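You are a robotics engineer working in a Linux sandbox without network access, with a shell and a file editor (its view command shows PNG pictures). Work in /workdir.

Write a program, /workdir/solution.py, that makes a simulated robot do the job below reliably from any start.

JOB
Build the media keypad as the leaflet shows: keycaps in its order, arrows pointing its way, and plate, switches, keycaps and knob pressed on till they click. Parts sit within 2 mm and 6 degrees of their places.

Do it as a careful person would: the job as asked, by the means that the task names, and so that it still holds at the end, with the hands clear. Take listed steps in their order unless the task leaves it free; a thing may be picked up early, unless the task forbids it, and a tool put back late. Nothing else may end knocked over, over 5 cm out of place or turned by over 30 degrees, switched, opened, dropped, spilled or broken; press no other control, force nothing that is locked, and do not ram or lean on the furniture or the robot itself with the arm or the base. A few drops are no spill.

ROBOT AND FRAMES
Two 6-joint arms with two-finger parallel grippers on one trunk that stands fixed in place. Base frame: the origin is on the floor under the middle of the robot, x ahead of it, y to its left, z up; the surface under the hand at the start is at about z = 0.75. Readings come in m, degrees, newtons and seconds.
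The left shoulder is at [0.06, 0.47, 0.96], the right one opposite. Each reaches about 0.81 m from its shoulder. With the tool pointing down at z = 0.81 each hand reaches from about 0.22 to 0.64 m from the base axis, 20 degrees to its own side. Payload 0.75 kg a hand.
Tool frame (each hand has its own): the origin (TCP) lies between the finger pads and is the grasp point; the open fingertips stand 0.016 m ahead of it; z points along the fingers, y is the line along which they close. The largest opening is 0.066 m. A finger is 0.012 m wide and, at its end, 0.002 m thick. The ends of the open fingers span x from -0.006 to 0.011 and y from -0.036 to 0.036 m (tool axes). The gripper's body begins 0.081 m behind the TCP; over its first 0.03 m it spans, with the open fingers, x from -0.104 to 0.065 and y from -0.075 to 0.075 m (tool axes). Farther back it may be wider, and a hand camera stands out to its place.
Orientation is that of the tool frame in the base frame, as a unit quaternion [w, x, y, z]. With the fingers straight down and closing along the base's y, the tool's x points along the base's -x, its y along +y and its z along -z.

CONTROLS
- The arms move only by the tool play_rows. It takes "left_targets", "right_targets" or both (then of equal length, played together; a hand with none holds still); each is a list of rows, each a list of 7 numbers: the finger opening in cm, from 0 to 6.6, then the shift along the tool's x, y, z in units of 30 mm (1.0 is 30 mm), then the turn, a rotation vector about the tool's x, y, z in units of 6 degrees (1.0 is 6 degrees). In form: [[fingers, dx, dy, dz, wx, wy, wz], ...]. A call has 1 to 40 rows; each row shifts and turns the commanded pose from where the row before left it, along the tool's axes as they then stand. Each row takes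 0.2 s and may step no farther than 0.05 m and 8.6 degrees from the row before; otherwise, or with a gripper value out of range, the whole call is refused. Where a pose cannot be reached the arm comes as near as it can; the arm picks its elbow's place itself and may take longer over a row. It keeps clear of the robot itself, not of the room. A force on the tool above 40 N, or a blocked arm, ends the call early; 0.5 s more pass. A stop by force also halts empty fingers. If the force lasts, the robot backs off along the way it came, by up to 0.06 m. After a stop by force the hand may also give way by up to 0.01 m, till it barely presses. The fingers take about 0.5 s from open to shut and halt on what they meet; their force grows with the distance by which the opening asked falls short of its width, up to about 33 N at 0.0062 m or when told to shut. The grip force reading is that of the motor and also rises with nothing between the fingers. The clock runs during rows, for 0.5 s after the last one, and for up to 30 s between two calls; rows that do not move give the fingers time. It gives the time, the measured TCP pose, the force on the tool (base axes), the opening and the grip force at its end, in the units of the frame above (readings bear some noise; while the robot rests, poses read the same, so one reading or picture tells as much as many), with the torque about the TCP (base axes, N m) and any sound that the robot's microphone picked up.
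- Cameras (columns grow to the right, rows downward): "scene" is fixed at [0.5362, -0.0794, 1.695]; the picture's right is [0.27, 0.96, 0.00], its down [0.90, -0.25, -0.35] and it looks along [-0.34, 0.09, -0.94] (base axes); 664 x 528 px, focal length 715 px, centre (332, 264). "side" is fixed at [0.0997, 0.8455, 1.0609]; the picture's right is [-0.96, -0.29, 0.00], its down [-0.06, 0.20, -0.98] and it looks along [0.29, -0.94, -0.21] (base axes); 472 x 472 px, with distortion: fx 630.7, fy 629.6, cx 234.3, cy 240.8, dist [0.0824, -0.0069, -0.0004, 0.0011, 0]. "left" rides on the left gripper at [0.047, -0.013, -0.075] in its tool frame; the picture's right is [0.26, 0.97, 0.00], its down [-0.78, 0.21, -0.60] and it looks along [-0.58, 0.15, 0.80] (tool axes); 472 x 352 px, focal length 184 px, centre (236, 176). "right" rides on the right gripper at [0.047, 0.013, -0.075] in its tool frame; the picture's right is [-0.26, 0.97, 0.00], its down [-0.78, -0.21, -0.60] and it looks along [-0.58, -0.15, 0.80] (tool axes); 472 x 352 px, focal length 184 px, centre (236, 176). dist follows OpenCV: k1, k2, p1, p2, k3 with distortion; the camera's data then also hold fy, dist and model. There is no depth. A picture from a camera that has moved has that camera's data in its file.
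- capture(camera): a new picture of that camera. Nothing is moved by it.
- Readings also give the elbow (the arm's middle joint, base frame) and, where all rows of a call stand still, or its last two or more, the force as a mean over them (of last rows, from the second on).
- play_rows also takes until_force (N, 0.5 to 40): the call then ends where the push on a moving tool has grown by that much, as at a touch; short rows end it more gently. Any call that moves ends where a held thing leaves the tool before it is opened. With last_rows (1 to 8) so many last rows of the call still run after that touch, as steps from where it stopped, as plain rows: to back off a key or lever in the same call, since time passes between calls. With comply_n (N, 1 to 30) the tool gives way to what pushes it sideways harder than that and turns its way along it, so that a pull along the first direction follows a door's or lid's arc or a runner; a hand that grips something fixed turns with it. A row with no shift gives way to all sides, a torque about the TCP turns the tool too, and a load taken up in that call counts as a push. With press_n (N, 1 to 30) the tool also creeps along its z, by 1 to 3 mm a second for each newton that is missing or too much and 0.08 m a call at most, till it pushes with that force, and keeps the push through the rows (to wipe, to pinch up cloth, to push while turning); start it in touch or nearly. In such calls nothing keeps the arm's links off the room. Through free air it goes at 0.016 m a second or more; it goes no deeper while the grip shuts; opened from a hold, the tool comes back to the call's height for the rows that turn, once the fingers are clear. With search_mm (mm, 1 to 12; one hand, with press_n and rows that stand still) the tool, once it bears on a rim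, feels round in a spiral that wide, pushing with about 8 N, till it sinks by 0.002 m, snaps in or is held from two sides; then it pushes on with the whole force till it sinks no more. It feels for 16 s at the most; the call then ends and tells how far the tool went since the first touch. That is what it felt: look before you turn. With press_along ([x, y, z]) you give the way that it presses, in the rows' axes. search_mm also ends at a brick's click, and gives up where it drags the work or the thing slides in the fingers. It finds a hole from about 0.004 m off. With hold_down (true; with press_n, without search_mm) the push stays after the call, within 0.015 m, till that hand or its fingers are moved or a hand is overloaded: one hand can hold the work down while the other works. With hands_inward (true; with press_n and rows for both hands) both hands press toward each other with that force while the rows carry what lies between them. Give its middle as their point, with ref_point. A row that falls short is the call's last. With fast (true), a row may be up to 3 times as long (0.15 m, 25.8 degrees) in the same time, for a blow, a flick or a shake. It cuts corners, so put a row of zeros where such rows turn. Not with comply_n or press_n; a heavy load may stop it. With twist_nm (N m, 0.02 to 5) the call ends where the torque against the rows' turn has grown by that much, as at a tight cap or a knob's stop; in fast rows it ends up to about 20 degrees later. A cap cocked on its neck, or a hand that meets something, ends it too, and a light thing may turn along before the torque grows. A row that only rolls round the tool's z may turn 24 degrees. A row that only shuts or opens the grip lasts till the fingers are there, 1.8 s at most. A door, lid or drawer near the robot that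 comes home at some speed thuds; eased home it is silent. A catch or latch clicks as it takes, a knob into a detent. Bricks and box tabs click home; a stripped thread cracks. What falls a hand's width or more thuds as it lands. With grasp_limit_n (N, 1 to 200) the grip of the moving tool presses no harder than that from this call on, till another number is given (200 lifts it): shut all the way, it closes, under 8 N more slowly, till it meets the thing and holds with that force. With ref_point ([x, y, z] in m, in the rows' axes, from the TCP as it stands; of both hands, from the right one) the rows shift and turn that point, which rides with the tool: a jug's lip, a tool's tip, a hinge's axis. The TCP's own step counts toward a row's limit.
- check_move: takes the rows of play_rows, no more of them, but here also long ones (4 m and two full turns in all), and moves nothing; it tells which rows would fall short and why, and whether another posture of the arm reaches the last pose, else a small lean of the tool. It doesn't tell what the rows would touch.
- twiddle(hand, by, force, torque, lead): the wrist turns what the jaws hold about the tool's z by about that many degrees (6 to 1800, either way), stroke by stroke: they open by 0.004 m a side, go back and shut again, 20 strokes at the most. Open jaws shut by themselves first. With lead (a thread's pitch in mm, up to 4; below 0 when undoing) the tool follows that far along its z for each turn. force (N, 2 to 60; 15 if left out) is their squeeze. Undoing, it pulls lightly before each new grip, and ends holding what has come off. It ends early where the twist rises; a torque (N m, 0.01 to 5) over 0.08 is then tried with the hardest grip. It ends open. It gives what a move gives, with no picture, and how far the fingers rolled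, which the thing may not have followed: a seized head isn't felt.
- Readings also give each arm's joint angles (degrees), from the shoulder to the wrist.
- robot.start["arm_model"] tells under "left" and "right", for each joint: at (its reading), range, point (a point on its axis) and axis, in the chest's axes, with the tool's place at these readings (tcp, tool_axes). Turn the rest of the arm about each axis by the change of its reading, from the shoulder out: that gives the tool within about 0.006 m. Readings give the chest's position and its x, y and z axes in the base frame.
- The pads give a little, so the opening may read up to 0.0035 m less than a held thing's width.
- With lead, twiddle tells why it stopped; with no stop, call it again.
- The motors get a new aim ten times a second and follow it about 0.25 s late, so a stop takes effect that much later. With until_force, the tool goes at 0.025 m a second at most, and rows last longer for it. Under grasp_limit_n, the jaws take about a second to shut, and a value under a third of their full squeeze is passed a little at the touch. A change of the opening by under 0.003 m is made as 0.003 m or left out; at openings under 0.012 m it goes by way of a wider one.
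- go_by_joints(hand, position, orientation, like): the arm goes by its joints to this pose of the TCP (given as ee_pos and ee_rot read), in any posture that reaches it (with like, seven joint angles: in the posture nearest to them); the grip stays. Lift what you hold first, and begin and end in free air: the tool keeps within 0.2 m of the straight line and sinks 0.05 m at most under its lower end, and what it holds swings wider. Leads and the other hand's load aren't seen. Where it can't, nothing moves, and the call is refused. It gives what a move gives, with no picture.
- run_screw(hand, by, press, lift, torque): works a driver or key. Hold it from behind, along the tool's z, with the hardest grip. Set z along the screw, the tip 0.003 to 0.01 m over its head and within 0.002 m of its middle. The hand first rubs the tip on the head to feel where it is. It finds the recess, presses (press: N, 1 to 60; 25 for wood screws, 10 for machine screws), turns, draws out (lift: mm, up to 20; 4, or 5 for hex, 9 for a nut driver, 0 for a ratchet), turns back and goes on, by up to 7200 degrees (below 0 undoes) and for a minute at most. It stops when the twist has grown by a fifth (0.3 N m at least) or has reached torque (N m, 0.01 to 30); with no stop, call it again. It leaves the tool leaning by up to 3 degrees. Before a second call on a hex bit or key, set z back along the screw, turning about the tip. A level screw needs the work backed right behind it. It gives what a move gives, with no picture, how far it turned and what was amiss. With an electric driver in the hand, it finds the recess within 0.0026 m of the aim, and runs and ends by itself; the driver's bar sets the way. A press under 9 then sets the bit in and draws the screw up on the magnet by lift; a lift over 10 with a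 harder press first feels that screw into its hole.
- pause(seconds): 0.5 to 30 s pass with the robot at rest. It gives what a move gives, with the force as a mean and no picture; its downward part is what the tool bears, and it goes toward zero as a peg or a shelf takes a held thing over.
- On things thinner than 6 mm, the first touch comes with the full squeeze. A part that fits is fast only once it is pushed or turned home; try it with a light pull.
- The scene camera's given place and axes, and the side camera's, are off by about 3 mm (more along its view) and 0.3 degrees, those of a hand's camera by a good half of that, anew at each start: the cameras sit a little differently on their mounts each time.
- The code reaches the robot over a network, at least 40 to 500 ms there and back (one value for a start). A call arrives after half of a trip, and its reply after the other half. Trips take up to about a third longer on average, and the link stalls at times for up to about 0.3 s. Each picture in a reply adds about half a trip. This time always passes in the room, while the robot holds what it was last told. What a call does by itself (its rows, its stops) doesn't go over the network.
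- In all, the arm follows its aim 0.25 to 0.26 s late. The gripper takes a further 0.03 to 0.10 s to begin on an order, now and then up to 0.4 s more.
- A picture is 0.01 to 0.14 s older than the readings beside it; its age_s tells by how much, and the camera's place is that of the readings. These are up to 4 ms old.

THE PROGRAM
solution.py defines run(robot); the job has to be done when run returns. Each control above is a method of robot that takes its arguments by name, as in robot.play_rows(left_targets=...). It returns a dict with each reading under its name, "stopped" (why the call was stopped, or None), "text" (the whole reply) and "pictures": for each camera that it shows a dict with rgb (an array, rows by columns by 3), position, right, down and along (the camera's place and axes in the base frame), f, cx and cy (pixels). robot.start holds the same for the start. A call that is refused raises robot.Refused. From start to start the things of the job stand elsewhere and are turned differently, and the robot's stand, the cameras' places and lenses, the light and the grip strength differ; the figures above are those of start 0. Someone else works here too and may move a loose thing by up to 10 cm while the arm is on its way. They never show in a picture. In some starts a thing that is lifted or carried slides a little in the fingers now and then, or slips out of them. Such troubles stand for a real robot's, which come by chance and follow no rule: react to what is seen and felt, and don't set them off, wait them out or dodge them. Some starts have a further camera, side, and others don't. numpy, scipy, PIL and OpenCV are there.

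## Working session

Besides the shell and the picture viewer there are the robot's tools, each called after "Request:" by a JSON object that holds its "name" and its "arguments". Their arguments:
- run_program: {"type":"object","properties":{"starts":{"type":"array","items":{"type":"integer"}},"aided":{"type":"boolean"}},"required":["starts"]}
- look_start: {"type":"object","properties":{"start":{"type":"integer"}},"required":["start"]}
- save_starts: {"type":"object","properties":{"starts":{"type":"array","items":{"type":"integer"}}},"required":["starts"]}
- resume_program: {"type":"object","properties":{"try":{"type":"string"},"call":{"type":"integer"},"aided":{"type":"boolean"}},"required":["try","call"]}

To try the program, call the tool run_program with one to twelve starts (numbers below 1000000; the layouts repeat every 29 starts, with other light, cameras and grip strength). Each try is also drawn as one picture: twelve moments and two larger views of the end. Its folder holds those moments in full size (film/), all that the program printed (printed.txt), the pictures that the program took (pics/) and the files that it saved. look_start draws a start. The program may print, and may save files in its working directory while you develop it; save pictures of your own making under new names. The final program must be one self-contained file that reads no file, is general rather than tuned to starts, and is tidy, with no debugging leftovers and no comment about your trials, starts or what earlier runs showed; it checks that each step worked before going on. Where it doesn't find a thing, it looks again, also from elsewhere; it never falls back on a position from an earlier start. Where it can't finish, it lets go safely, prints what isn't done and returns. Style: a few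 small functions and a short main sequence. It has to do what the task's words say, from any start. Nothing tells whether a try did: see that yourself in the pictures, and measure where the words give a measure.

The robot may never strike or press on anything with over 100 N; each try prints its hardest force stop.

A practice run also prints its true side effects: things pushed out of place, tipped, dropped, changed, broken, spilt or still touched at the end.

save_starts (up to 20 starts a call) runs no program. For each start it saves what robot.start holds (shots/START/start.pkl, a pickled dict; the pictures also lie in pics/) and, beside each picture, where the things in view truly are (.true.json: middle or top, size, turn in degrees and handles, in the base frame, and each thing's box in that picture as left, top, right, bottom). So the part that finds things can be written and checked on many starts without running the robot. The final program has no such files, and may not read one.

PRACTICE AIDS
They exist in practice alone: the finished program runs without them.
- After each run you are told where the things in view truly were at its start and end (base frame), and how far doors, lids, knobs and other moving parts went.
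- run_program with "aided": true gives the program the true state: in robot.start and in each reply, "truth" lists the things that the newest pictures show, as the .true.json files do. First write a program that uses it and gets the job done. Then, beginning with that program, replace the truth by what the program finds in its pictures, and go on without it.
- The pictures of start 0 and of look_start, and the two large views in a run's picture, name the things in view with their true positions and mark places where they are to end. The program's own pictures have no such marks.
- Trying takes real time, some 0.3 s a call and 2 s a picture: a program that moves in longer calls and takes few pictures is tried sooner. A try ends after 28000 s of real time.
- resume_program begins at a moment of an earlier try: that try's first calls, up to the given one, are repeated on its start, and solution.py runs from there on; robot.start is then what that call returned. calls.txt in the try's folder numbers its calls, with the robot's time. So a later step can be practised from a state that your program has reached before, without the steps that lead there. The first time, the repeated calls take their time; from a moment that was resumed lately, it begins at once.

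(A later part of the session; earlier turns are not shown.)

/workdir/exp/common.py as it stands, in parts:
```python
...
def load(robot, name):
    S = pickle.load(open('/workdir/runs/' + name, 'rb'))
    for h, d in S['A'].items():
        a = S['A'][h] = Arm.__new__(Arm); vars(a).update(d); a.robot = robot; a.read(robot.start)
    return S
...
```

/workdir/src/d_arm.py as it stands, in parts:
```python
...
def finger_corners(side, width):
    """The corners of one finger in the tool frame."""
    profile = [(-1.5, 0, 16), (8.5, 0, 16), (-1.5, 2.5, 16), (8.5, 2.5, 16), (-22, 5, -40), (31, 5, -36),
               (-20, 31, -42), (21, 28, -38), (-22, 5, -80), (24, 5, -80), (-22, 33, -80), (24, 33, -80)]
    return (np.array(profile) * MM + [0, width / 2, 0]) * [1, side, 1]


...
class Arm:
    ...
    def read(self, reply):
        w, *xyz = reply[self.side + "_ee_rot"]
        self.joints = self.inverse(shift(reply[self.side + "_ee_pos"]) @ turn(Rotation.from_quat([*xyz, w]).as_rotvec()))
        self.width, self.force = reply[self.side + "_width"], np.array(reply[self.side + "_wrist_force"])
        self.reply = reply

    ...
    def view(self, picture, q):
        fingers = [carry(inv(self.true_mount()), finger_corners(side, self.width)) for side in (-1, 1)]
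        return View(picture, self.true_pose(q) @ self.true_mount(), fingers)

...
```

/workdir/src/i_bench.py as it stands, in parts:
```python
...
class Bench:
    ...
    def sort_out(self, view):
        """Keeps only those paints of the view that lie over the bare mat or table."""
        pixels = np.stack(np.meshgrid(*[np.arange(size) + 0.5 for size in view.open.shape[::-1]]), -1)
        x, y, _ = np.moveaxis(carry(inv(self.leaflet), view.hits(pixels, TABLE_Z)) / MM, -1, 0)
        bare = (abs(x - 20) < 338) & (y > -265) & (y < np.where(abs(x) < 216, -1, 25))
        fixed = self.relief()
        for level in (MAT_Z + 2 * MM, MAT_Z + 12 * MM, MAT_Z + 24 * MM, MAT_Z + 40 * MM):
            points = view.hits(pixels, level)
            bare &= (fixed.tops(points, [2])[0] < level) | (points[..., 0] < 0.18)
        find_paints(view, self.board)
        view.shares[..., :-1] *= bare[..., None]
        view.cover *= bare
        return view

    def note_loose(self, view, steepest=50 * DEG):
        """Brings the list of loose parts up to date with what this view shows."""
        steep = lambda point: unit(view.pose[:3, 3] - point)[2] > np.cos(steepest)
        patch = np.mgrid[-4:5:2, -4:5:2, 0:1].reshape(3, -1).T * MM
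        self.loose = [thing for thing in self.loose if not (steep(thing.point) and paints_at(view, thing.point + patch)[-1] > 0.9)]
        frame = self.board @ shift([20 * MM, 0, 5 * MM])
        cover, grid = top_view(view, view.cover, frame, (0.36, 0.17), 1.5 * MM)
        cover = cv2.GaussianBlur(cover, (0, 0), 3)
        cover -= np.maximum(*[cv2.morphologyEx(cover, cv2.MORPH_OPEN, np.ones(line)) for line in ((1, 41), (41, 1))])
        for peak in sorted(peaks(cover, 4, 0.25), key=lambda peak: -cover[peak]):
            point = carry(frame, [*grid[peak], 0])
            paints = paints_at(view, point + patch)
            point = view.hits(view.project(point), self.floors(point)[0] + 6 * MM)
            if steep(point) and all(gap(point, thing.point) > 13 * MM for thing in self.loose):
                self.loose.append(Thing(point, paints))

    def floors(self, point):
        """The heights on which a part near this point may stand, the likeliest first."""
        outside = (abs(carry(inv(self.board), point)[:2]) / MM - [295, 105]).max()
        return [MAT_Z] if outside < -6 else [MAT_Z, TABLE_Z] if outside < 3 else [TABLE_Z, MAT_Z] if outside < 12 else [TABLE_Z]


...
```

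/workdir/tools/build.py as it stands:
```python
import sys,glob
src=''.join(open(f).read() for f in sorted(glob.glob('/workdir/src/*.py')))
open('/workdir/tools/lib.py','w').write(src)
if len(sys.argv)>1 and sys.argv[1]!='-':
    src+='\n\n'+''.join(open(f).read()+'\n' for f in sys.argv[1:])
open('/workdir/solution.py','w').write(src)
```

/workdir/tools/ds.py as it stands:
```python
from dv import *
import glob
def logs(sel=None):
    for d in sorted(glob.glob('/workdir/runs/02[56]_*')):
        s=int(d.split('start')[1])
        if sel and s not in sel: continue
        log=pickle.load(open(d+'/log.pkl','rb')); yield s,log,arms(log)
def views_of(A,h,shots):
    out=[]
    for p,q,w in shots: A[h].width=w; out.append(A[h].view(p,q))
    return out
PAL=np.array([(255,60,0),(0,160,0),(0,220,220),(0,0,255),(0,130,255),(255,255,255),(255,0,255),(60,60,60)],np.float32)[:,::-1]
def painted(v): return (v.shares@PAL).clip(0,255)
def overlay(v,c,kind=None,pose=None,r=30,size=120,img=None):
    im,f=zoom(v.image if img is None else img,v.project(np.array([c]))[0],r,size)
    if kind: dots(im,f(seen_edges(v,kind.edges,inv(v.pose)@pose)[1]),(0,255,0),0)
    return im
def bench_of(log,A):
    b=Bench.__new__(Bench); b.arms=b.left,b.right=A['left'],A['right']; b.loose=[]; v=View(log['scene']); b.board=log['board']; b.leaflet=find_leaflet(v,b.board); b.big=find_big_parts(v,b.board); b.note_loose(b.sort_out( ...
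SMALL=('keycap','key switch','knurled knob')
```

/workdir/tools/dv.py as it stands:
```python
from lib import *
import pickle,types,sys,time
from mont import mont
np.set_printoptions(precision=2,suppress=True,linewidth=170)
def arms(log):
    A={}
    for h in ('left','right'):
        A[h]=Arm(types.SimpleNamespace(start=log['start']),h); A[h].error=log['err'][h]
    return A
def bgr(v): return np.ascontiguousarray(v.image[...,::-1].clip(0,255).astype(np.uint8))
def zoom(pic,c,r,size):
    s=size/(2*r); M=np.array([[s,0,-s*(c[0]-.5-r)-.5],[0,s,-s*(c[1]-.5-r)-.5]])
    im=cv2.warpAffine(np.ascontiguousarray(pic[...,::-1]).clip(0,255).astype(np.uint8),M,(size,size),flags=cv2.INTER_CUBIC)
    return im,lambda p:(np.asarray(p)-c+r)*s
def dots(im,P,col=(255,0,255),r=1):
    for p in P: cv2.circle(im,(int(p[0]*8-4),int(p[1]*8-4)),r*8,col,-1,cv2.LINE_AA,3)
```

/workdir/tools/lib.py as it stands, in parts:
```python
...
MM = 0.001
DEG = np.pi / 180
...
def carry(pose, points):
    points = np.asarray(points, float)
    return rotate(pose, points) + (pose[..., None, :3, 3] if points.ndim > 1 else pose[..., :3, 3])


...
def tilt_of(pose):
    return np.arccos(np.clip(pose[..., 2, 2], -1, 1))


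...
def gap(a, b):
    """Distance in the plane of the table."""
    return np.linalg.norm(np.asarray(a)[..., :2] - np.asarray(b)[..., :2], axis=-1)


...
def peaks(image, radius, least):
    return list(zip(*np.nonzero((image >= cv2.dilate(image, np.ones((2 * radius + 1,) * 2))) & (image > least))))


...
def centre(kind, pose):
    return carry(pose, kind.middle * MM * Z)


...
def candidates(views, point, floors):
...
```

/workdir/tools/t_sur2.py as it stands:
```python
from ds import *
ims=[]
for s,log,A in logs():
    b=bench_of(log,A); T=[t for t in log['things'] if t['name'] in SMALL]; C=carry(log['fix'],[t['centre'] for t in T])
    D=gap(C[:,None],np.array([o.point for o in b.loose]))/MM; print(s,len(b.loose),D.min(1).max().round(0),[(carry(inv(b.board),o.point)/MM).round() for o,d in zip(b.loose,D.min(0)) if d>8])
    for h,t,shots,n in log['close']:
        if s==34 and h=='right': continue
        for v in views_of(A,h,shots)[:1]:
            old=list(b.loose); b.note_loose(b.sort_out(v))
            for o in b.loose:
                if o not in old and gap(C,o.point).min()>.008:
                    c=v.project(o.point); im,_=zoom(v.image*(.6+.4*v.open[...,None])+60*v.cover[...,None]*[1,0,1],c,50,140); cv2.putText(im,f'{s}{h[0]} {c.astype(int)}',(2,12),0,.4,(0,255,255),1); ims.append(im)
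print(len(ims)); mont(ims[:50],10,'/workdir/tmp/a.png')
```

View /workdir/tmp/a.png

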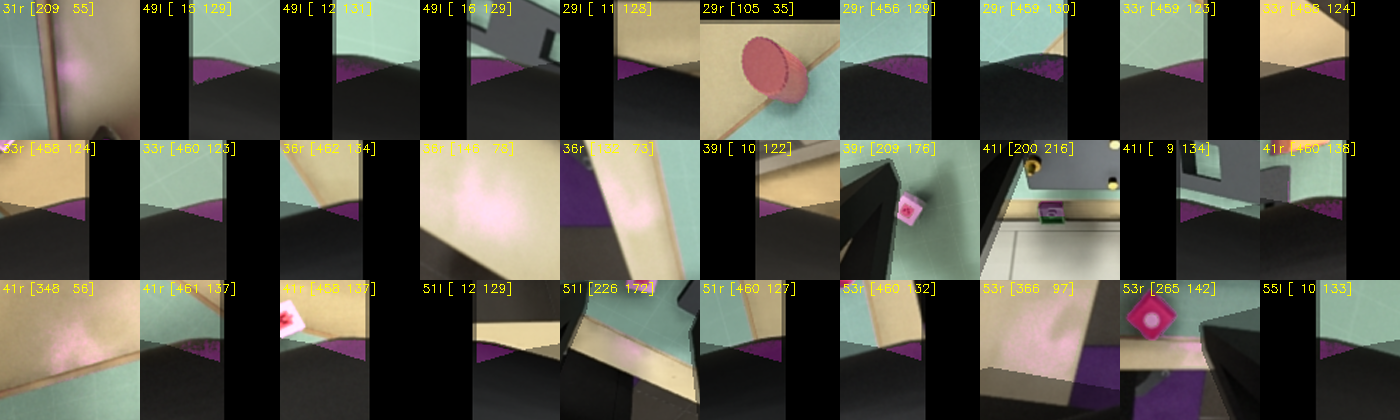

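```bash
cd /workdir; python3 - <<'E'
p='src/i_bench.py'; s=open(p).read()
s=s.replace("view.cover *= bare","view.cover = np.clip(2.5 * view.cover - 1.25, 0, 1) * bare").replace("steepest=50 * DEG","steepest=42 * DEG").replace("peaks(cover, 4, 0.25)","peaks(cover, 4, 0.23)")
open(p,'w').write(s)
p='src/d_arm.py'; s=open(p).read()
s=s.replace("(-22, 5, -80), (24, 5, -80), (-22, 33, -80), (24, 33, -80)]","(-22, 5, -80), (24, 5, -80), (-22, 33, -80), (33, 33, -55)]")
open(p,'w').write(s)
E
python3 tools/build.py; cd tools; python3 t_sur2.py | tail -13 | tr '\n' ';'; cat > t_rec.py <<'E'
from ds import *
res=[]
for s,log,A in logs():
    b=bench_of(log,A)
    for k,(h,t,shots,n) in enumerate(log['close']):
        if not n or (s==34 and h=='right'): continue
        V=[b.sort_out(v) for v in views_of(A,h,shots)]; c=carry(log['fix'],t['centre']); p=min(b.loose,key=lambda o:gap(o.point,c)).point
        for W in (V[:1],V):
            C=candidates(W,p,b.floors(p)); res.append((s,k,len(W),t,c,[(x[0].name,)+x[1:]+(centre(x[0],x[-1]),) for x in C]))
pickle.dump(res,open('/workdir/tmp/rec.pkl','wb'))
E
time python3 t_rec.py; cat > t_rank.py <<'E'
from ds import *
res=pickle.load(open('/workdir/tmp/rec.pkl','rb'))
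def good(t,c,x): return x[0].split()[-1]==t['name'].split()[-1] and abs(tilt_of(x[6])/DEG-t['tilt'])<14 and np.linalg.norm(x[7]-c)<.0045
def feats(x): return np.array([x[3],x[4]/300,x[5],float(x[2]),float(x[1]==0),x[0]=='switch'])
from scipy.optimize import minimize
for multi in (0,1):
    R=[r for r in res if (r[2]>1)==multi]; D=[(np.array([feats(x) for x in r[5]]),np.array([good(r[3],r[4],x) for x in r[5]])) for r in R]
    def loss(w): return sum(np.log(np.exp(F@w).sum())-np.log(np.exp(F@w)[g].sum()) for F,g in D if g.any())+.002*w@w
    w=minimize(loss,np.ones(6)).x; print(multi,len(R),w,w/w[0],loss(w))
    if len(sys.argv)>1: w=np.array(eval(sys.argv[1]))*w[0]
    for r,(F,g) in zip(R,D):
        sc=F@w/w[0]; o=np.argsort(-sc); m=sc[g].max()-sc[~g].max() if g.any() else -9
        if m<.03: print(r[0],r[1],r[3]['name'][:6],r[3]['tilt'],'m%.2f'%m,' | '.join('%s%s %d%s %.2f %d %.1f T%d d%.1f'%('*'*int(g[i]),x[0][:6],x[1],'L'*x[2],x[3],x[4],x[5],tilt_of(x[6])/DEG,np.linalg.norm(x[7]-r[4])/MM) for i in o[:3] for x in [r[5][i]]))
E
python3 t_rank.py
```

```text
31 11 4.0 [];49 12 3.0 [array([-310., -121.,   -5.])];29 11 5.0 [];33 11 5.0 [];34 11 5.0 [];36 11 2.0 [];39 11 162.0 [array([-303., -120.,   -5.])];41 11 3.0 [];42 11 4.0 [];51 12 2.0 [array([-314., -102.,   -5.])];53 11 7.0 [];55 11 2.0 [];1;0 122 [26.6   8.51  4.42 -4.63  0.73 -2.03] [ 1.    0.32  0.17 -0.17  0.03 -0.08] 11.13259209320399
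31 3 key sw 0 m-9.00 white  0 0.37 127 0.2 T0 d15.7 | switch 0 0.31 198 0.4 T0 d12.9 | switch 0L 0.41 203 0.4 T15 d11.4
31 4 key sw 104 m0.01 *switch 104 0.38 120 0.0 T102 d1.7 | white  98 0.27 139 0.0 T99 d2.6 | white  0 0.18 157 0.1 T0 d5.6
31 10 knurle 34 m0.01 *knob 0L 0.36 458 0.0 T38 d3.7 | knob 0 0.22 416 0.0 T0 d7.3 | knob 180 0.19 419 0.0 T179 d7.4
49 3 key sw 0 m-9.00 switch 0 0.42 222 0.2 T0 d11.5 | switch 0L 0.47 230 0.2 T7 d10.8 | white  0L 0.41 155 0.1 T12 d14.4
29 10 knurle 0 m-9.00 knob 0 0.69 313 0.0 T1 d10.9 | knob 0L 0.69 318 0.0 T13 d8.3 | knob 180 0.51 316 0.0 T178 d11.1
33 0 key sw 0 m-9.00 switch 0 0.45 227 0.1 T0 d11.2 | switch 0L 0.44 219 0.1 T2 d10.7 | white  0L 0.42 164 -0.0 T5 d14.7
33 3 key sw 0 m-9.00 switch 0 0.49 213 0.2 T0 d11.2 | switch 0L 0.52 215 0.2 T2 d11.5 | white  0L 0.45 107 0.1 T12 d14.7
33 4 key sw 0 m-9.00 switch 0 0.36 186 0.4 T0 d11.5 | switch 0L 0.48 204 0.4 T15 d9.5 | white  0L 0.46 144 0.2 T4 d15.5
34 0 key sw 0 m-9.00 switch 0 0.38 225 0.1 T0 d11.3 | switch 0L 0.42 233 0.1 T7 d10.9 | white  0 0.27 140 -0.2 T0 d14.0
36 8 keycap 180 m0.01 *white  180 0.31 288 0.0 T179 d1.7 | white  0 0.38 245 -0.4 T0 d1.4 | white  180L 0.29 300 0.0 T159 d4.3
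real	1m44.857s
user	1m44.593s
sys	0m1.664s
Traceback (most recent call last):
  File "/workdir/tools/t_rank.py", line 12, in <module>
    sc=F@w/w[0]; o=np.argsort(-sc); m=sc[g].max()-sc[~g].max() if g.any() else -9
       ~^~
ValueError: matmul: Input operand 1 has a mismatch in its core dimension 0, with gufunc signature (n?,k),(k,m?)->(n?,m?) (size 6 is different from 0)
```

```bash
cd /workdir; ls; wc -l src/*.py exp/*.py tools/*.py; cat src/a_base.py src/b_shapes.py
```

```text
exp
pics
runs
shots
solution.py
src
start0
tmp
tools
    97 src/a_base.py
   139 src/b_shapes.py
   113 src/c_view.py
   150 src/d_arm.py
    69 src/e_room.py
    77 src/f_bench.py
    23 src/g_cal.py
   120 src/h_parts.py
    90 src/i_bench.py
    35 exp/c1.py
    76 exp/common.py
    30 exp/e1.py
    33 exp/e10.py
    12 exp/e11.py
    19 exp/e2.py
    12 exp/e3.py
    19 exp/e4.py
    19 exp/e5.py
    19 exp/e6.py
    18 exp/e7.py
    17 exp/e8.py
    10 exp/e9.py
     6 tools/build.py
    16 tools/cam.py
     8 tools/crop.py
    69 tools/dev1.py
    28 tools/dev2.py
    34 tools/dev3.py
    20 tools/ds.py
    16 tools/dv.py
    24 tools/edge.py
    41 tools/kin.py
   878 tools/lib.py
    15 tools/mont.py
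    11 tools/pics.py
    13 tools/t_awk.py
    13 tools/t_big.py
    23 tools/t_cal.py
     9 tools/t_close.py
    48 tools/t_col.py
    48 tools/t_fing.py
    50 tools/t_geo.py
    45 tools/t_geo2.py
     9 tools/t_over.py
     8 tools/t_over2.py
     9 tools/t_pcb.py
    13 tools/t_rank.py
    10 tools/t_rec.py
    11 tools/t_res.py
     9 tools/t_sh.py
     8 tools/t_st.py
    17 tools/t_sur.py
    13 tools/t_sur2.py
    22 tools/t_sym.py
    10 tools/t_tab.py
     7 tools/truth.py
  2758 total
import itertools
from dataclasses import dataclass

import cv2
import numpy as np
from scipy.spatial.transform import Rotation

cv2.setNumThreads(1)

MM = 0.001
DEG = np.pi / 180
X, Y, Z = np.eye(3)
MAT_Z = 0.761
TABLE_Z = 0.750


class Trouble(Exception):
    """A step did not work."""


# ---------------------------------------------------------------- geometry

def unit(v):
    return v / (np.linalg.norm(v, axis=-1, keepdims=True) + 1e-12)


def turn(vector):
    """The 4x4 rotation (or a stack of them) for a rotation vector."""
    vector = np.asarray(vector, float)
    pose = np.tile(np.eye(4), vector.shape[:-1] + (1, 1))
    pose[..., :3, :3] = Rotation.from_rotvec(vector.reshape(-1, 3)).as_matrix().reshape(vector.shape + (3,))
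    return pose


def shift(vector):
    vector = np.asarray(vector, float)
    pose = np.tile(np.eye(4), vector.shape[:-1] + (1, 1))
    pose[..., :3, 3] = vector
    return pose


def about(axis, angle):
    return turn(np.multiply.outer(angle, axis))


def flat(x, y, z, yaw):
    return shift([x, y, z]) @ about(Z, yaw)


def nudge(six):
    return shift(six[:3]) @ turn(six[3:])


def moved_to(pose, point):
    pose = np.array(pose)
    pose[..., :3, 3] = point
    return pose


inv = np.linalg.inv


def rotate(pose, vectors):
    return vectors @ np.swapaxes(pose[..., :3, :3], -1, -2)


def carry(pose, points):
    points = np.asarray(points, float)
    return rotate(pose, points) + (pose[..., None, :3, 3] if points.ndim > 1 else pose[..., :3, 3])


def rotation_vector(pose):
    return Rotation.from_matrix(pose[..., :3, :3]).as_rotvec()


def yaw_of(pose):
    return np.arctan2(pose[1, 0], pose[0, 0])


def tilt_of(pose):
    return np.arccos(np.clip(pose[..., 2, 2], -1, 1))


def wrap(angle, period=2 * np.pi):
    return (angle + period / 2) % period - period / 2


def gap(a, b):
    """Distance in the plane of the table."""
    return np.linalg.norm(np.asarray(a)[..., :2] - np.asarray(b)[..., :2], axis=-1)


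def pointing_down(point, yaw, lean=0.0):
    """A tool pose; it leans about the line along which the fingers close."""
    return shift(point) @ about(Z, yaw) @ about(Y, np.pi + np.asarray(lean))


# ---------------------------------------------------------------- shapes (sizes in mm)

def oblong(length, width=None, x=0.0, y=0.0):
    return np.array([[-1, -1], [1, -1], [1, 1], [-1, 1]]) * [length / 2, (width or length) / 2] + [x, y]


def disc(diameter, x=0.0, y=0.0, corners=20):
    angles = np.arange(corners) * 2 * np.pi / corners
    return diameter / 2 * np.c_[np.cos(angles), np.sin(angles)] + [x, y]


def at_height(outline, z):
    return np.c_[outline, np.full(len(outline), z)] * MM


def edge(a, b, spacing, normal=Z, other=None, smooth=False):
    """Rows of point, direction, the normals of both faces, and whether it shows only as a contour."""
    count = max(1, round(np.linalg.norm(b - a) / (spacing * MM)))
    points = a + np.outer((np.arange(count) + 1) / (count + 1), b - a)
    rest = np.r_[unit(b - a), normal, normal if other is None else other, smooth]
    return np.c_[points, np.tile(rest, (count, 1))]


def rim(outline, z, spacing=3, normal=Z):
    corners = at_height(outline, z)
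    return np.vstack([edge(a, b, spacing, normal) for a, b in zip(corners, np.roll(corners, -1, 0))])


def solid(lower, z0, upper, z1, spacing=3, smooth=False):
    """The edges of a convex body between two outlines."""
    low, high = at_height(lower, z0), at_height(upper, z1)
    faces = unit(np.cross(np.roll(low, -1, 0) - low, high - low))
    return np.vstack([rows for i in range(len(low)) for rows in (
        edge(low[i - 1], low[i], spacing, faces[i - 1], -Z), edge(high[i - 1], high[i], spacing, faces[i - 1], Z),
        edge(low[i], high[i], spacing, faces[i - 1], faces[i], smooth))])


def finger_edges(side):
    """The outline of one open fingertip, as the hand camera sees it."""
    ends = np.array([(15.5, 50.4, -20), (8.3, 34.8, 15.7), (8.3, 33, 15.7), (-1.5, 33, 15.7), (-14.1, 36.4, -20)])
    ends = ends * [1, side, 1] * MM
    return np.vstack([edge(ends[i], ends[i + 1], spacing, -Z) for i, spacing in ((0, 3), (2, 1.5), (3, 3))])


FINGER_EDGES = np.vstack([finger_edges(-1), finger_edges(1)])
MAT_EDGES = rim(oblong(582, 202), 0, 6)
RACK_EDGES = np.vstack([rim(oblong(190, 28, 165, -55), 6.2, 5)]
                       + [rim(oblong(14.6, x=165 + 36 * i, y=-55), 6.2, 4) for i in range(-2, 3)])
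KEY_X, KNOB_X = -16 + 19.05 * np.arange(-2, 3), 52
PIN_HOLES = [disc(4.3, x, corners=8) for x in (-73, 73)]
CASE_EDGES = np.vstack([rim(oblong(159.5, 45.5), 13.4)]
                       + [rim(disc(5.3, x, y, 10), 19.2) for x in (-30, 30) for y in (-14, 14)])
CIRCUIT_EDGES = np.vstack([rim(outline, 1.6) for outline in [oblong(154.3, 40.2)] + PIN_HOLES])
PLATE_EDGES = np.vstack([rim(outline, 5, 2.5) for outline in [oblong(160.3, 46.3), disc(17.8, KNOB_X)] + PIN_HOLES
                         + [oblong(14.05, x=x) for x in KEY_X]])

# Colours as (log red/green, log blue/green), measured from neutral grey.
MINT, WOOD, PLYWOOD = np.array([[-0.2, -0.06], [0.09, -0.24], [0.26, -0.42]])
HUES = dict(blue=(-0.45, 0.5), green=(-0.62, -0.5), yellow=(0.2, -0.95), red=(0.9, -0.05), orange=(0.68, -0.34))
PAINTS = list(HUES) + ["white", "black", "ground"]


def within(outline, points):
    sides, offsets = np.roll(outline, -1, 0) - outline, points[:, None, :2] - outline
    return (sides[:, 0] * offsets[..., 1] >= sides[:, 1] * offsets[..., 0]).all(1)


def face(outline, z, up, paint, marks=(), spacing=1.0):
    """Rows of point, normal times area and paint for a level face that bears marks (outline, paint)."""
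    grid = np.stack(np.meshgrid(*[np.arange(-11.5, 12) * spacing] * 2), -1).reshape(-1, 2)
    grid = grid[within(outline, grid)]
    paints = np.full(len(grid), PAINTS.index(paint))
    for shape, ink in marks:
        paints[within(shape, grid)] = PAINTS.index(ink)
    return np.c_[at_height(grid, z), np.tile(up * Z * spacing ** 2, (len(grid), 1)), paints]


def walls(lower, z0, upper, z1, paint):
    """Rows like those of `face`, for the walls between two outlines."""
    low, high, rows = at_height(lower, z0), at_height(upper, z1), []
    for i in range(len(low)):
        along, up = (low[i] - low[i - 1] + high[i] - high[i - 1]) / 2 / MM, (high[i] - low[i]) / MM
        counts = [int(np.linalg.norm(side) / 1.3) + 1 for side in (along, up)]
        for u, v in itertools.product(*[(np.arange(count) + 0.5) / count for count in counts]):
            point = (1 - v) * (u * low[i] + (1 - u) * low[i - 1]) + v * (u * high[i] + (1 - u) * high[i - 1])
            rows.append([*point, *np.cross(along, up) / np.prod(counts), PAINTS.index(paint)])
    return np.array(rows)


def arrow(back, tip, half):
    return np.array([[back, -half], [tip, 0], [back, half]])[::1 if tip > back else -1]


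@dataclass(eq=False)
class Kind:
    """A kind of small part. Its frame lies in the middle of its underside, with x toward the knob's end."""
    name: str
    edges: np.ndarray
    skin: np.ndarray
    corners: np.ndarray
    width: float
    middle: float           # the height of its middle
    rests: tuple            # the tilts at which it lies still
    turns: int              # in how many ways it fits its place


def keycap(colour, ink, symbol, turns):
    body = oblong(18.1), 0, oblong(15.6), 9
    skin = [walls(*body, colour), face(body[0], 0, -1, colour), face(body[2], 9, 1, colour, [(mark, ink) for mark in symbol])]
    edges = [solid(*body, 1.5), rim(oblong(16), 0, 2.5, -Z), rim(disc(5.5, corners=8), 1, 1, -Z)]
    return Kind(colour + " keycap", np.vstack(edges + [rim(mark, 9, 1.5) for mark in symbol]), np.vstack(skin),
                np.vstack([at_height(*body[:2]), at_height(*body[2:])]), 18, 4.5, (0, 98, 180), turns)


def key_switch():
    base, top, stem = (oblong(12.6), 0, oblong(14.6), 5), (oblong(15.6), 5.2, oblong(13.2), 11.7), (oblong(4), 11.7, oblong(4), 15)
    edges = [solid(*top, 1.5), rim(oblong(6.2), 11.8, 1.5), rim(base[0], 0, 1.5, -Z)]
    skin = [walls(*base, "black"), face(base[0], 0, -1, "black"), walls(*top, "white"), walls(*stem, "orange"),
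            face(top[2], 11.7, 1, "white", [(oblong(6.2), "orange")])]
    corners = [at_height(*level) for level in (base[:2], top[:2], top[2:], (disc(4.2, corners=4), 15))]
    return Kind("switch", np.vstack(edges), np.vstack(skin), np.vstack(corners), 15.6, 7, (0, 73, 104, 146), 4)


def knob():
    body = disc(22), 0, disc(22.1), 15.7
    skin = [walls(*body, "yellow"), face(body[0], 0, -1, "yellow", spacing=1.5), face(body[2], 15.7, 1, "yellow", spacing=1.5)]
    return Kind("knob", np.vstack([solid(*body, 1.8, True), rim(disc(6.5, corners=10), 0, 1, -Z)]), np.vstack(skin),
                np.vstack([at_height(*body[:2]), at_height(*body[2:])]), 22, 8, (0, 90, 180), 24)


SWITCH, KNOB = key_switch(), knob()
KEYCAPS = [keycap("blue", "white", [arrow(5.2, 0, 4.3), arrow(0, -5.2, 4.3)], 1),
           keycap("green", "white", [arrow(-3.5, 4.7, 4.6)], 1),
           keycap("yellow", "black", [arrow(-5.2, 0, 4.3), arrow(0, 5.2, 4.3)], 1),
           keycap("white", "black", [oblong(7.2)], 4),
           keycap("red", "white", [disc(8)], 4)]
KINDS = [SWITCH, *KEYCAPS, KNOB]
```

```bash
cd /workdir; cat src/c_view.py src/d_arm.py
```

```text
# ---------------------------------------------------------------- pictures

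def camera_pose(picture):
    axes = np.array([picture["right"], picture["down"], picture["along"]]).T
    return shift(picture["position"]) @ turn(Rotation.from_matrix(axes).as_rotvec())


class View:
    """A picture with its camera's pose; convex bodies in `blockers` (camera frame) hide parts of it."""

    def __init__(self, picture, pose=None, blockers=()):
        self.pose = camera_pose(picture) if pose is None else pose
        self.focal, self.centre = picture["f"], np.array([picture["cx"], picture["cy"]])
        self.image = cv2.GaussianBlur(picture["rgb"].astype(np.float32), (0, 0), 0.6)
        self.open = np.zeros(self.image.shape[:2], np.float32)
        self.open[3:-3, 3:-3] = 1
        for corners in blockers:
            self.hide(corners)

    def hide(self, corners):
        hull = cv2.convexHull(self.pixels(corners).clip(-9000, 9000).astype(np.int32))
        cv2.fillConvexPoly(self.open, hull, 0)
        cv2.polylines(self.open, [hull], True, 0, 3)

    def pixels(self, points):
        return self.centre + self.focal * points[..., :2] / np.maximum(points[..., 2:], 4 * MM)

    def project(self, points):
        return self.pixels(carry(inv(self.pose), points))

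    def hits(self, pixels, z):
        """Where the rays through these pixels meet the level z."""
        rays = rotate(self.pose, np.insert((pixels - self.centre) / self.focal, 2, 1, axis=-1))
        return self.pose[:3, 3] + rays * (z - self.pose[2, 3]) / np.minimum(rays[..., 2:], -0.01)


def sample(image, pixels):
    grid = pixels.reshape(-1, pixels.shape[-2], 2).astype(np.float32) - 0.5
    parts = [cv2.remap(image, grid[i:i + 30000], None, cv2.INTER_LINEAR) for i in range(0, len(grid), 30000)]
    return np.concatenate(parts).reshape(pixels.shape[:-1] + image.shape[2:])


def any_contrast(change):
    return np.linalg.norm(change, axis=-1)


def onto_mat(change):
    return 3 * np.maximum(change @ [1, -1, 0], 0)


def seen_edges(view, edges, placed):
    """The edge points that face the camera and are not hidden, with their pixels and normals."""
    points = carry(placed, edges[:, :3])
    one, other = [(rotate(placed, edges[:, i:i + 3]) * unit(points)).sum(1) < -0.02 for i in (6, 9)]
    pixels = view.pixels(points)
    along = unit(view.pixels(points + 0.1 * MM * rotate(placed, edges[:, 3:6])) - pixels)
    keep = np.where(edges[:, 12] > 0, one ^ other, one | other) & (sample(view.open, pixels) > 0.99)
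    keep = np.flatnonzero(keep)[np.unique(pixels[keep] // 2.5 @ [1, 1000], return_index=True)[1]]
    return edges[keep, :3], pixels[keep], along[keep] @ [[0, 1], [-1, 0]]


def nearest_edges(view, pixels, normals, reach, contrast):
    """How far along each normal the picture has an edge, and how clear (0 to 1) that edge is."""
    steps = np.arange(-reach - 1, reach + 1.01, 0.5)
    line = pixels[:, None] + steps[:, None] * normals[:, None]
    side = 0.7 * (normals @ [[0, 1], [-1, 0]])[:, None]
    profile = (sample(view.image, line + side) + sample(view.image, line - side)) / 2
    slope = contrast(profile[:, 2:] - profile[:, :-2])
    steps = steps[2:-2]
    before, here, after = slope[:, :-2], slope[:, 1:-1], slope[:, 2:]
    clear = np.tanh(5 * here / (profile[:, 2:-2].mean(2) + 20)) * (here >= np.maximum(before, after))
    clear *= sample(view.open, line[:, 2:-2]) > 0.5
    best = np.arange(len(pixels)), np.argmax(clear * np.exp(-1.2 * (steps / reach) ** 2), 1)
    bend = np.minimum(before[best] - 2 * here[best] + after[best], -1e-6)
    return steps[best[1]] + np.clip((before[best] - after[best]) / bend, -1, 1) / 4, clear[best] ** 2


def align(sights, place, spread, reaches, start=None):
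    """Finds the numbers x (near zero, within about `spread`) that lay model edges on picture edges.

    `sights` lists (view, edges); place(x) gives each one's model-to-camera transform.
    Returns x and the share of the visible edge points that found their edge.
    """
    spread = np.asarray(spread, float)
    x = np.zeros(len(spread)) if start is None else np.array(start)
    for reach in reaches:
        placed = np.array([place(x + step) for step in np.vstack([0 * x, np.diag(spread) * 1e-4])])
        rows = [np.zeros((0, len(x) + 2))]
        for i, (view, edges) in enumerate(sights):
            points, pixels, normals = seen_edges(view, edges, placed[0, i])
            if len(points):
                contrast = onto_mat if edges is MAT_EDGES else any_contrast
                slopes = ((view.pixels(carry(placed[1:, i], points)) - pixels) * normals).sum(2).T / 1e-4
                rows.append(np.column_stack([slopes, *nearest_edges(view, pixels, normals, reach, contrast)]))
        rows = np.vstack(rows)
        slopes, offsets, clear, change = rows[:, :-2], rows[:, -2], rows[:, -1], 0 * x
        for _ in range(5):
            miss = offsets - slopes @ change
            weighted = slopes.T * clear / (1 + (miss / (0.25 * reach + 0.2)) ** 2) ** 2 / (0.25 * reach + 0.2) ** 2
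            change = np.linalg.solve(weighted @ slopes + np.eye(len(x)), weighted @ offsets - x / spread)
        x = x + change * spread
    return x, (clear * np.exp(-(miss / 0.8) ** 2)).sum() / (len(miss) + 10)


def refine(views, edges, guess, spread, reaches=(8, 6, 4, 3, 2, 1.5), frame=None):
    """The pose near `guess` at which the edges fit the pictures; `spread` is in mm and degrees along `frame`."""
    frame = guess if frame is None else frame
    nudged = lambda x: frame @ nudge(x) @ inv(frame) @ guess
    x, quality = align([(view, edges) for view in views], lambda x: [inv(view.pose) @ nudged(x) for view in views],
                       np.multiply(spread, [MM, MM, MM, DEG, DEG, DEG]), reaches)
    return nudged(x), quality


# ---------------------------------------------------------------- the arms

UPPER_ARM, FOREARM, HAND = np.array([0.0595, 0, 0.3]), 0.3, 0.1997
TIP = 16 * MM
LOWEST = np.array([-170, -100, 28, -120, 14, -170]) * DEG
HIGHEST = np.array([170, 66, 170, 120, 122, 170]) * DEG
STIFFNESS = np.array([43, 265, 227, 10.4, 37.1, 10.4])
FINGERTIP = np.array([3.5, 0, 16]) * MM
ERROR_SPREAD = np.r_[np.array([1, 1, 1, 2.5, 2.5, 3]) * DEG, [2 * MM] * 3, [0.15 * DEG] * 3, 6 * MM, 6 * MM, 2 * MM]


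def finger_corners(side, width):
    """The corners of one finger in the tool frame."""
    profile = [(-1.5, 0, 16), (8.5, 0, 16), (-1.5, 2.5, 16), (8.5, 2.5, 16), (-22, 5, -40), (31, 5, -36),
               (-20, 31, -42), (21, 28, -38), (-22, 5, -80), (24, 5, -80), (-22, 33, -80), (33, 33, -55)]
    return (np.array(profile) * MM + [0, width / 2, 0]) * [1, side, 1]


def rows_needed(poses):
    """Into how many rows the way through these evenly spaced poses has to be split."""
    steps = inv(poses[:-1]) @ poses[1:]
    sizes = np.linalg.norm(steps[:, :3, 3], axis=1) / (45 * MM), np.linalg.norm(rotation_vector(steps), axis=1) / (8 * DEG)
    return int(np.max(sizes) * len(steps)) + 1


class Arm:
    """One arm. Its poses are true ones: the readings corrected by the errors that `calibrate` finds."""

    def __init__(self, robot, side):
        self.robot, self.side = robot, side
        model = robot.start["arm_model"][side]
        self.shoulder = np.add(model["point"][1], robot.start["chest position"])
        self.handed = np.sign(model["axis"][0][2])
        self.error = np.zeros(15)           # joint offsets, camera mount, shift against the board
        self.lead = np.array([[-0.35, -1.8, -1.0, -0.1, -0.15, -0.25], [0.4, -0.4, 0, 0.1, 0.1, 0.2]]) * DEG
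        self.read(robot.start)
        self.aim, self.grip, self.clicks = self.joints.copy(), self.width, 0
        self.mount = inv(self.forward(self.joints)) @ camera_pose(robot.start["pictures"][side])

    def forward(self, q):
        a = np.moveaxis(q, -1, 0)
        return (shift(self.shoulder) @ about(Z, a[0]) @ about(Y, a[1]) @ shift(UPPER_ARM) @ about(Y, a[2])
                @ shift(FOREARM * Z) @ about(Z, a[3]) @ about(Y, a[4]) @ shift(HAND * Z) @ about(Z, a[5]))

    def inverse(self, pose):
        x, y, z = np.moveaxis(pose[..., :3, 3] - HAND * pose[..., :3, 2] - self.shoulder, -1, 0)
        upper, crank = np.linalg.norm(UPPER_ARM), np.arctan2(UPPER_ARM[0], UPPER_ARM[2])
        bend = np.arccos(np.clip((x * x + y * y + z * z - upper ** 2 - FOREARM ** 2) / (2 * upper * FOREARM), -1, 1))
        swing = np.arctan2(y, x)
        pitch = np.arctan2(np.hypot(x, y), z) - np.arctan2(FOREARM * np.sin(bend), upper + FOREARM * np.cos(bend))
        wrist = about(Y, -pitch - bend) @ about(Z, -swing) @ pose
        return np.stack([swing, pitch - crank, bend + crank, np.arctan2(wrist[..., 1, 2], wrist[..., 0, 2]),
                         tilt_of(wrist), np.arctan2(wrist[..., 2, 1], -wrist[..., 2, 0])], -1)

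    def true_pose(self, q, error=None):
        error = self.error if error is None else error
        return shift(error[12:]) @ self.forward(q + error[:6])

    def true_mount(self, error=None):
        error = self.error if error is None else error
        return shift(error[6:9]) @ self.mount @ turn(error[9:12])

    def joints_for(self, pose):
        return self.inverse(shift(-self.error[12:]) @ pose) - self.error[:6]

    def reaches(self, pose):
        q = self.joints_for(pose)
        return ((q > LOWEST) & (q < HIGHEST)).all(-1)

    @property
    def pose(self):
        return self.true_pose(self.joints)

    def read(self, reply):
        w, *xyz = reply[self.side + "_ee_rot"]
        self.joints = self.inverse(shift(reply[self.side + "_ee_pos"]) @ turn(Rotation.from_quat([*xyz, w]).as_rotvec()))
        self.width, self.force = reply[self.side + "_width"], np.array(reply[self.side + "_wrist_force"])
        self.reply = reply

    def snap(self):
        """A picture of the hand camera, and the joints at which it was taken."""
        picture = self.robot.capture(camera=self.side)["pictures"][self.side]
        return picture, self.joints

    def view(self, picture, q):
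        fingers = [carry(inv(self.true_mount()), finger_corners(side, self.width)) for side in (-1, 1)]
        return View(picture, self.true_pose(q) @ self.true_mount(), fingers)

    def look(self):
        return self.view(*self.snap())

    def swing(self, q):
        """Goes to these joint angles, all joints together."""
        aim = q + self.lead.mean(0)
        pose, d = self.forward(aim), aim / DEG * [self.handed, 1, 1, self.handed, 1, self.handed]
        *xyz, w = Rotation.from_matrix(pose[:3, :3]).as_quat()
        self.read(self.robot.go_by_joints(hand=self.side, position=pose[:3, 3].tolist(), orientation=[w, *xyz],
                                          like=[*d[:2], 0, *d[2:]]))
        self.aim = aim

    def play(self, aims, **options):
        """Plays rows through these joint aims, with more rows between those that lie far apart."""
        path = [self.aim]
        for aim in aims:
            path += list(np.linspace(path[-1], aim, rows_needed(self.forward(np.linspace(path[-1], aim, 9))) + 1)[1:])
        for first in range(0, len(path) - 1, 40):
            poses = self.forward(np.array(path[first:first + 41]))
            steps = inv(poses[:-1]) @ poses[1:]
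            rows = np.c_[np.full(len(steps), self.grip * 100), steps[:, :3, 3] / 0.03, rotation_vector(steps) / (6 * DEG)]
            self.read(self.robot.play_rows(**{self.side + "_targets": rows.tolist()}, **options))
            self.aim = self.joints.copy() if self.reply["stopped"] else path[first + len(steps)]
            self.clicks += any(sound in self.reply["text"] for sound in ("snap", "click"))
            if self.reply["stopped"]:
                break

    def slide(self, goal, step=15 * MM, touching=False, **options):
        """Goes straight to the goal. Each joint is aimed ahead by what friction and weight take from it."""
        start = self.pose
        swivel, way = rotation_vector(goal @ inv(start)), goal[:3, 3] - start[:3, 3]
        count = int(np.clip(np.ceil(max(np.linalg.norm(way) / step, np.linalg.norm(swivel) / (6 * DEG))), 1, 39))
        share = np.linspace(0, 1, count + 1)[:, None]
        path = self.joints_for(moved_to(turn(share * swivel) @ start, start[:3, 3] + share * way))
        sense = np.clip(np.diff(path, axis=0) * count / (0.1 * DEG), -1, 1)
        aims = path[1:] + self.lead.mean(0) + sense * np.diff(self.lead, axis=0) / 2
        before = self.joints
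        self.play(aims, **options)
        if not (touching or self.reply["stopped"]):
            for row, sign in enumerate((-1, 1)):
                driven = sign * sense[-1] > 0.99
                miss = np.clip(path[-1] - self.joints, -0.5 * DEG, 0.5 * DEG)
                self.lead[row] += driven * np.where(sign * (self.joints - before) > 0.05 * DEG, 0.5, 0.8) * miss

    def settle(self, goal, within=0.7 * MM, tries=5):
        for _ in range(tries):
            miss = goal[:3, 3] - self.pose[:3, 3]
            if np.linalg.norm(miss * [1, 1, 0.6]) < within and np.linalg.norm(rotation_vector(goal @ inv(self.pose))) < DEG:
                break
            self.slide(goal)

    def push(self, rest, force, rows=4):
        """Aims the soft joints past `rest` so that the fingertips press straight down with this force."""
        tips = carry(self.true_pose(rest + np.vstack([np.zeros(6), np.eye(6) * 1e-4])), FINGERTIP)
        aim = rest + self.lead.mean(0) - force * (tips[1:, 2] - tips[0, 2]) / 1e-4 / STIFFNESS
        self.play(np.linspace(self.aim, aim, rows + 1)[1:])

    def set_grip(self, width, **options):
        self.grip = width
        self.play([self.aim], **options)
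```

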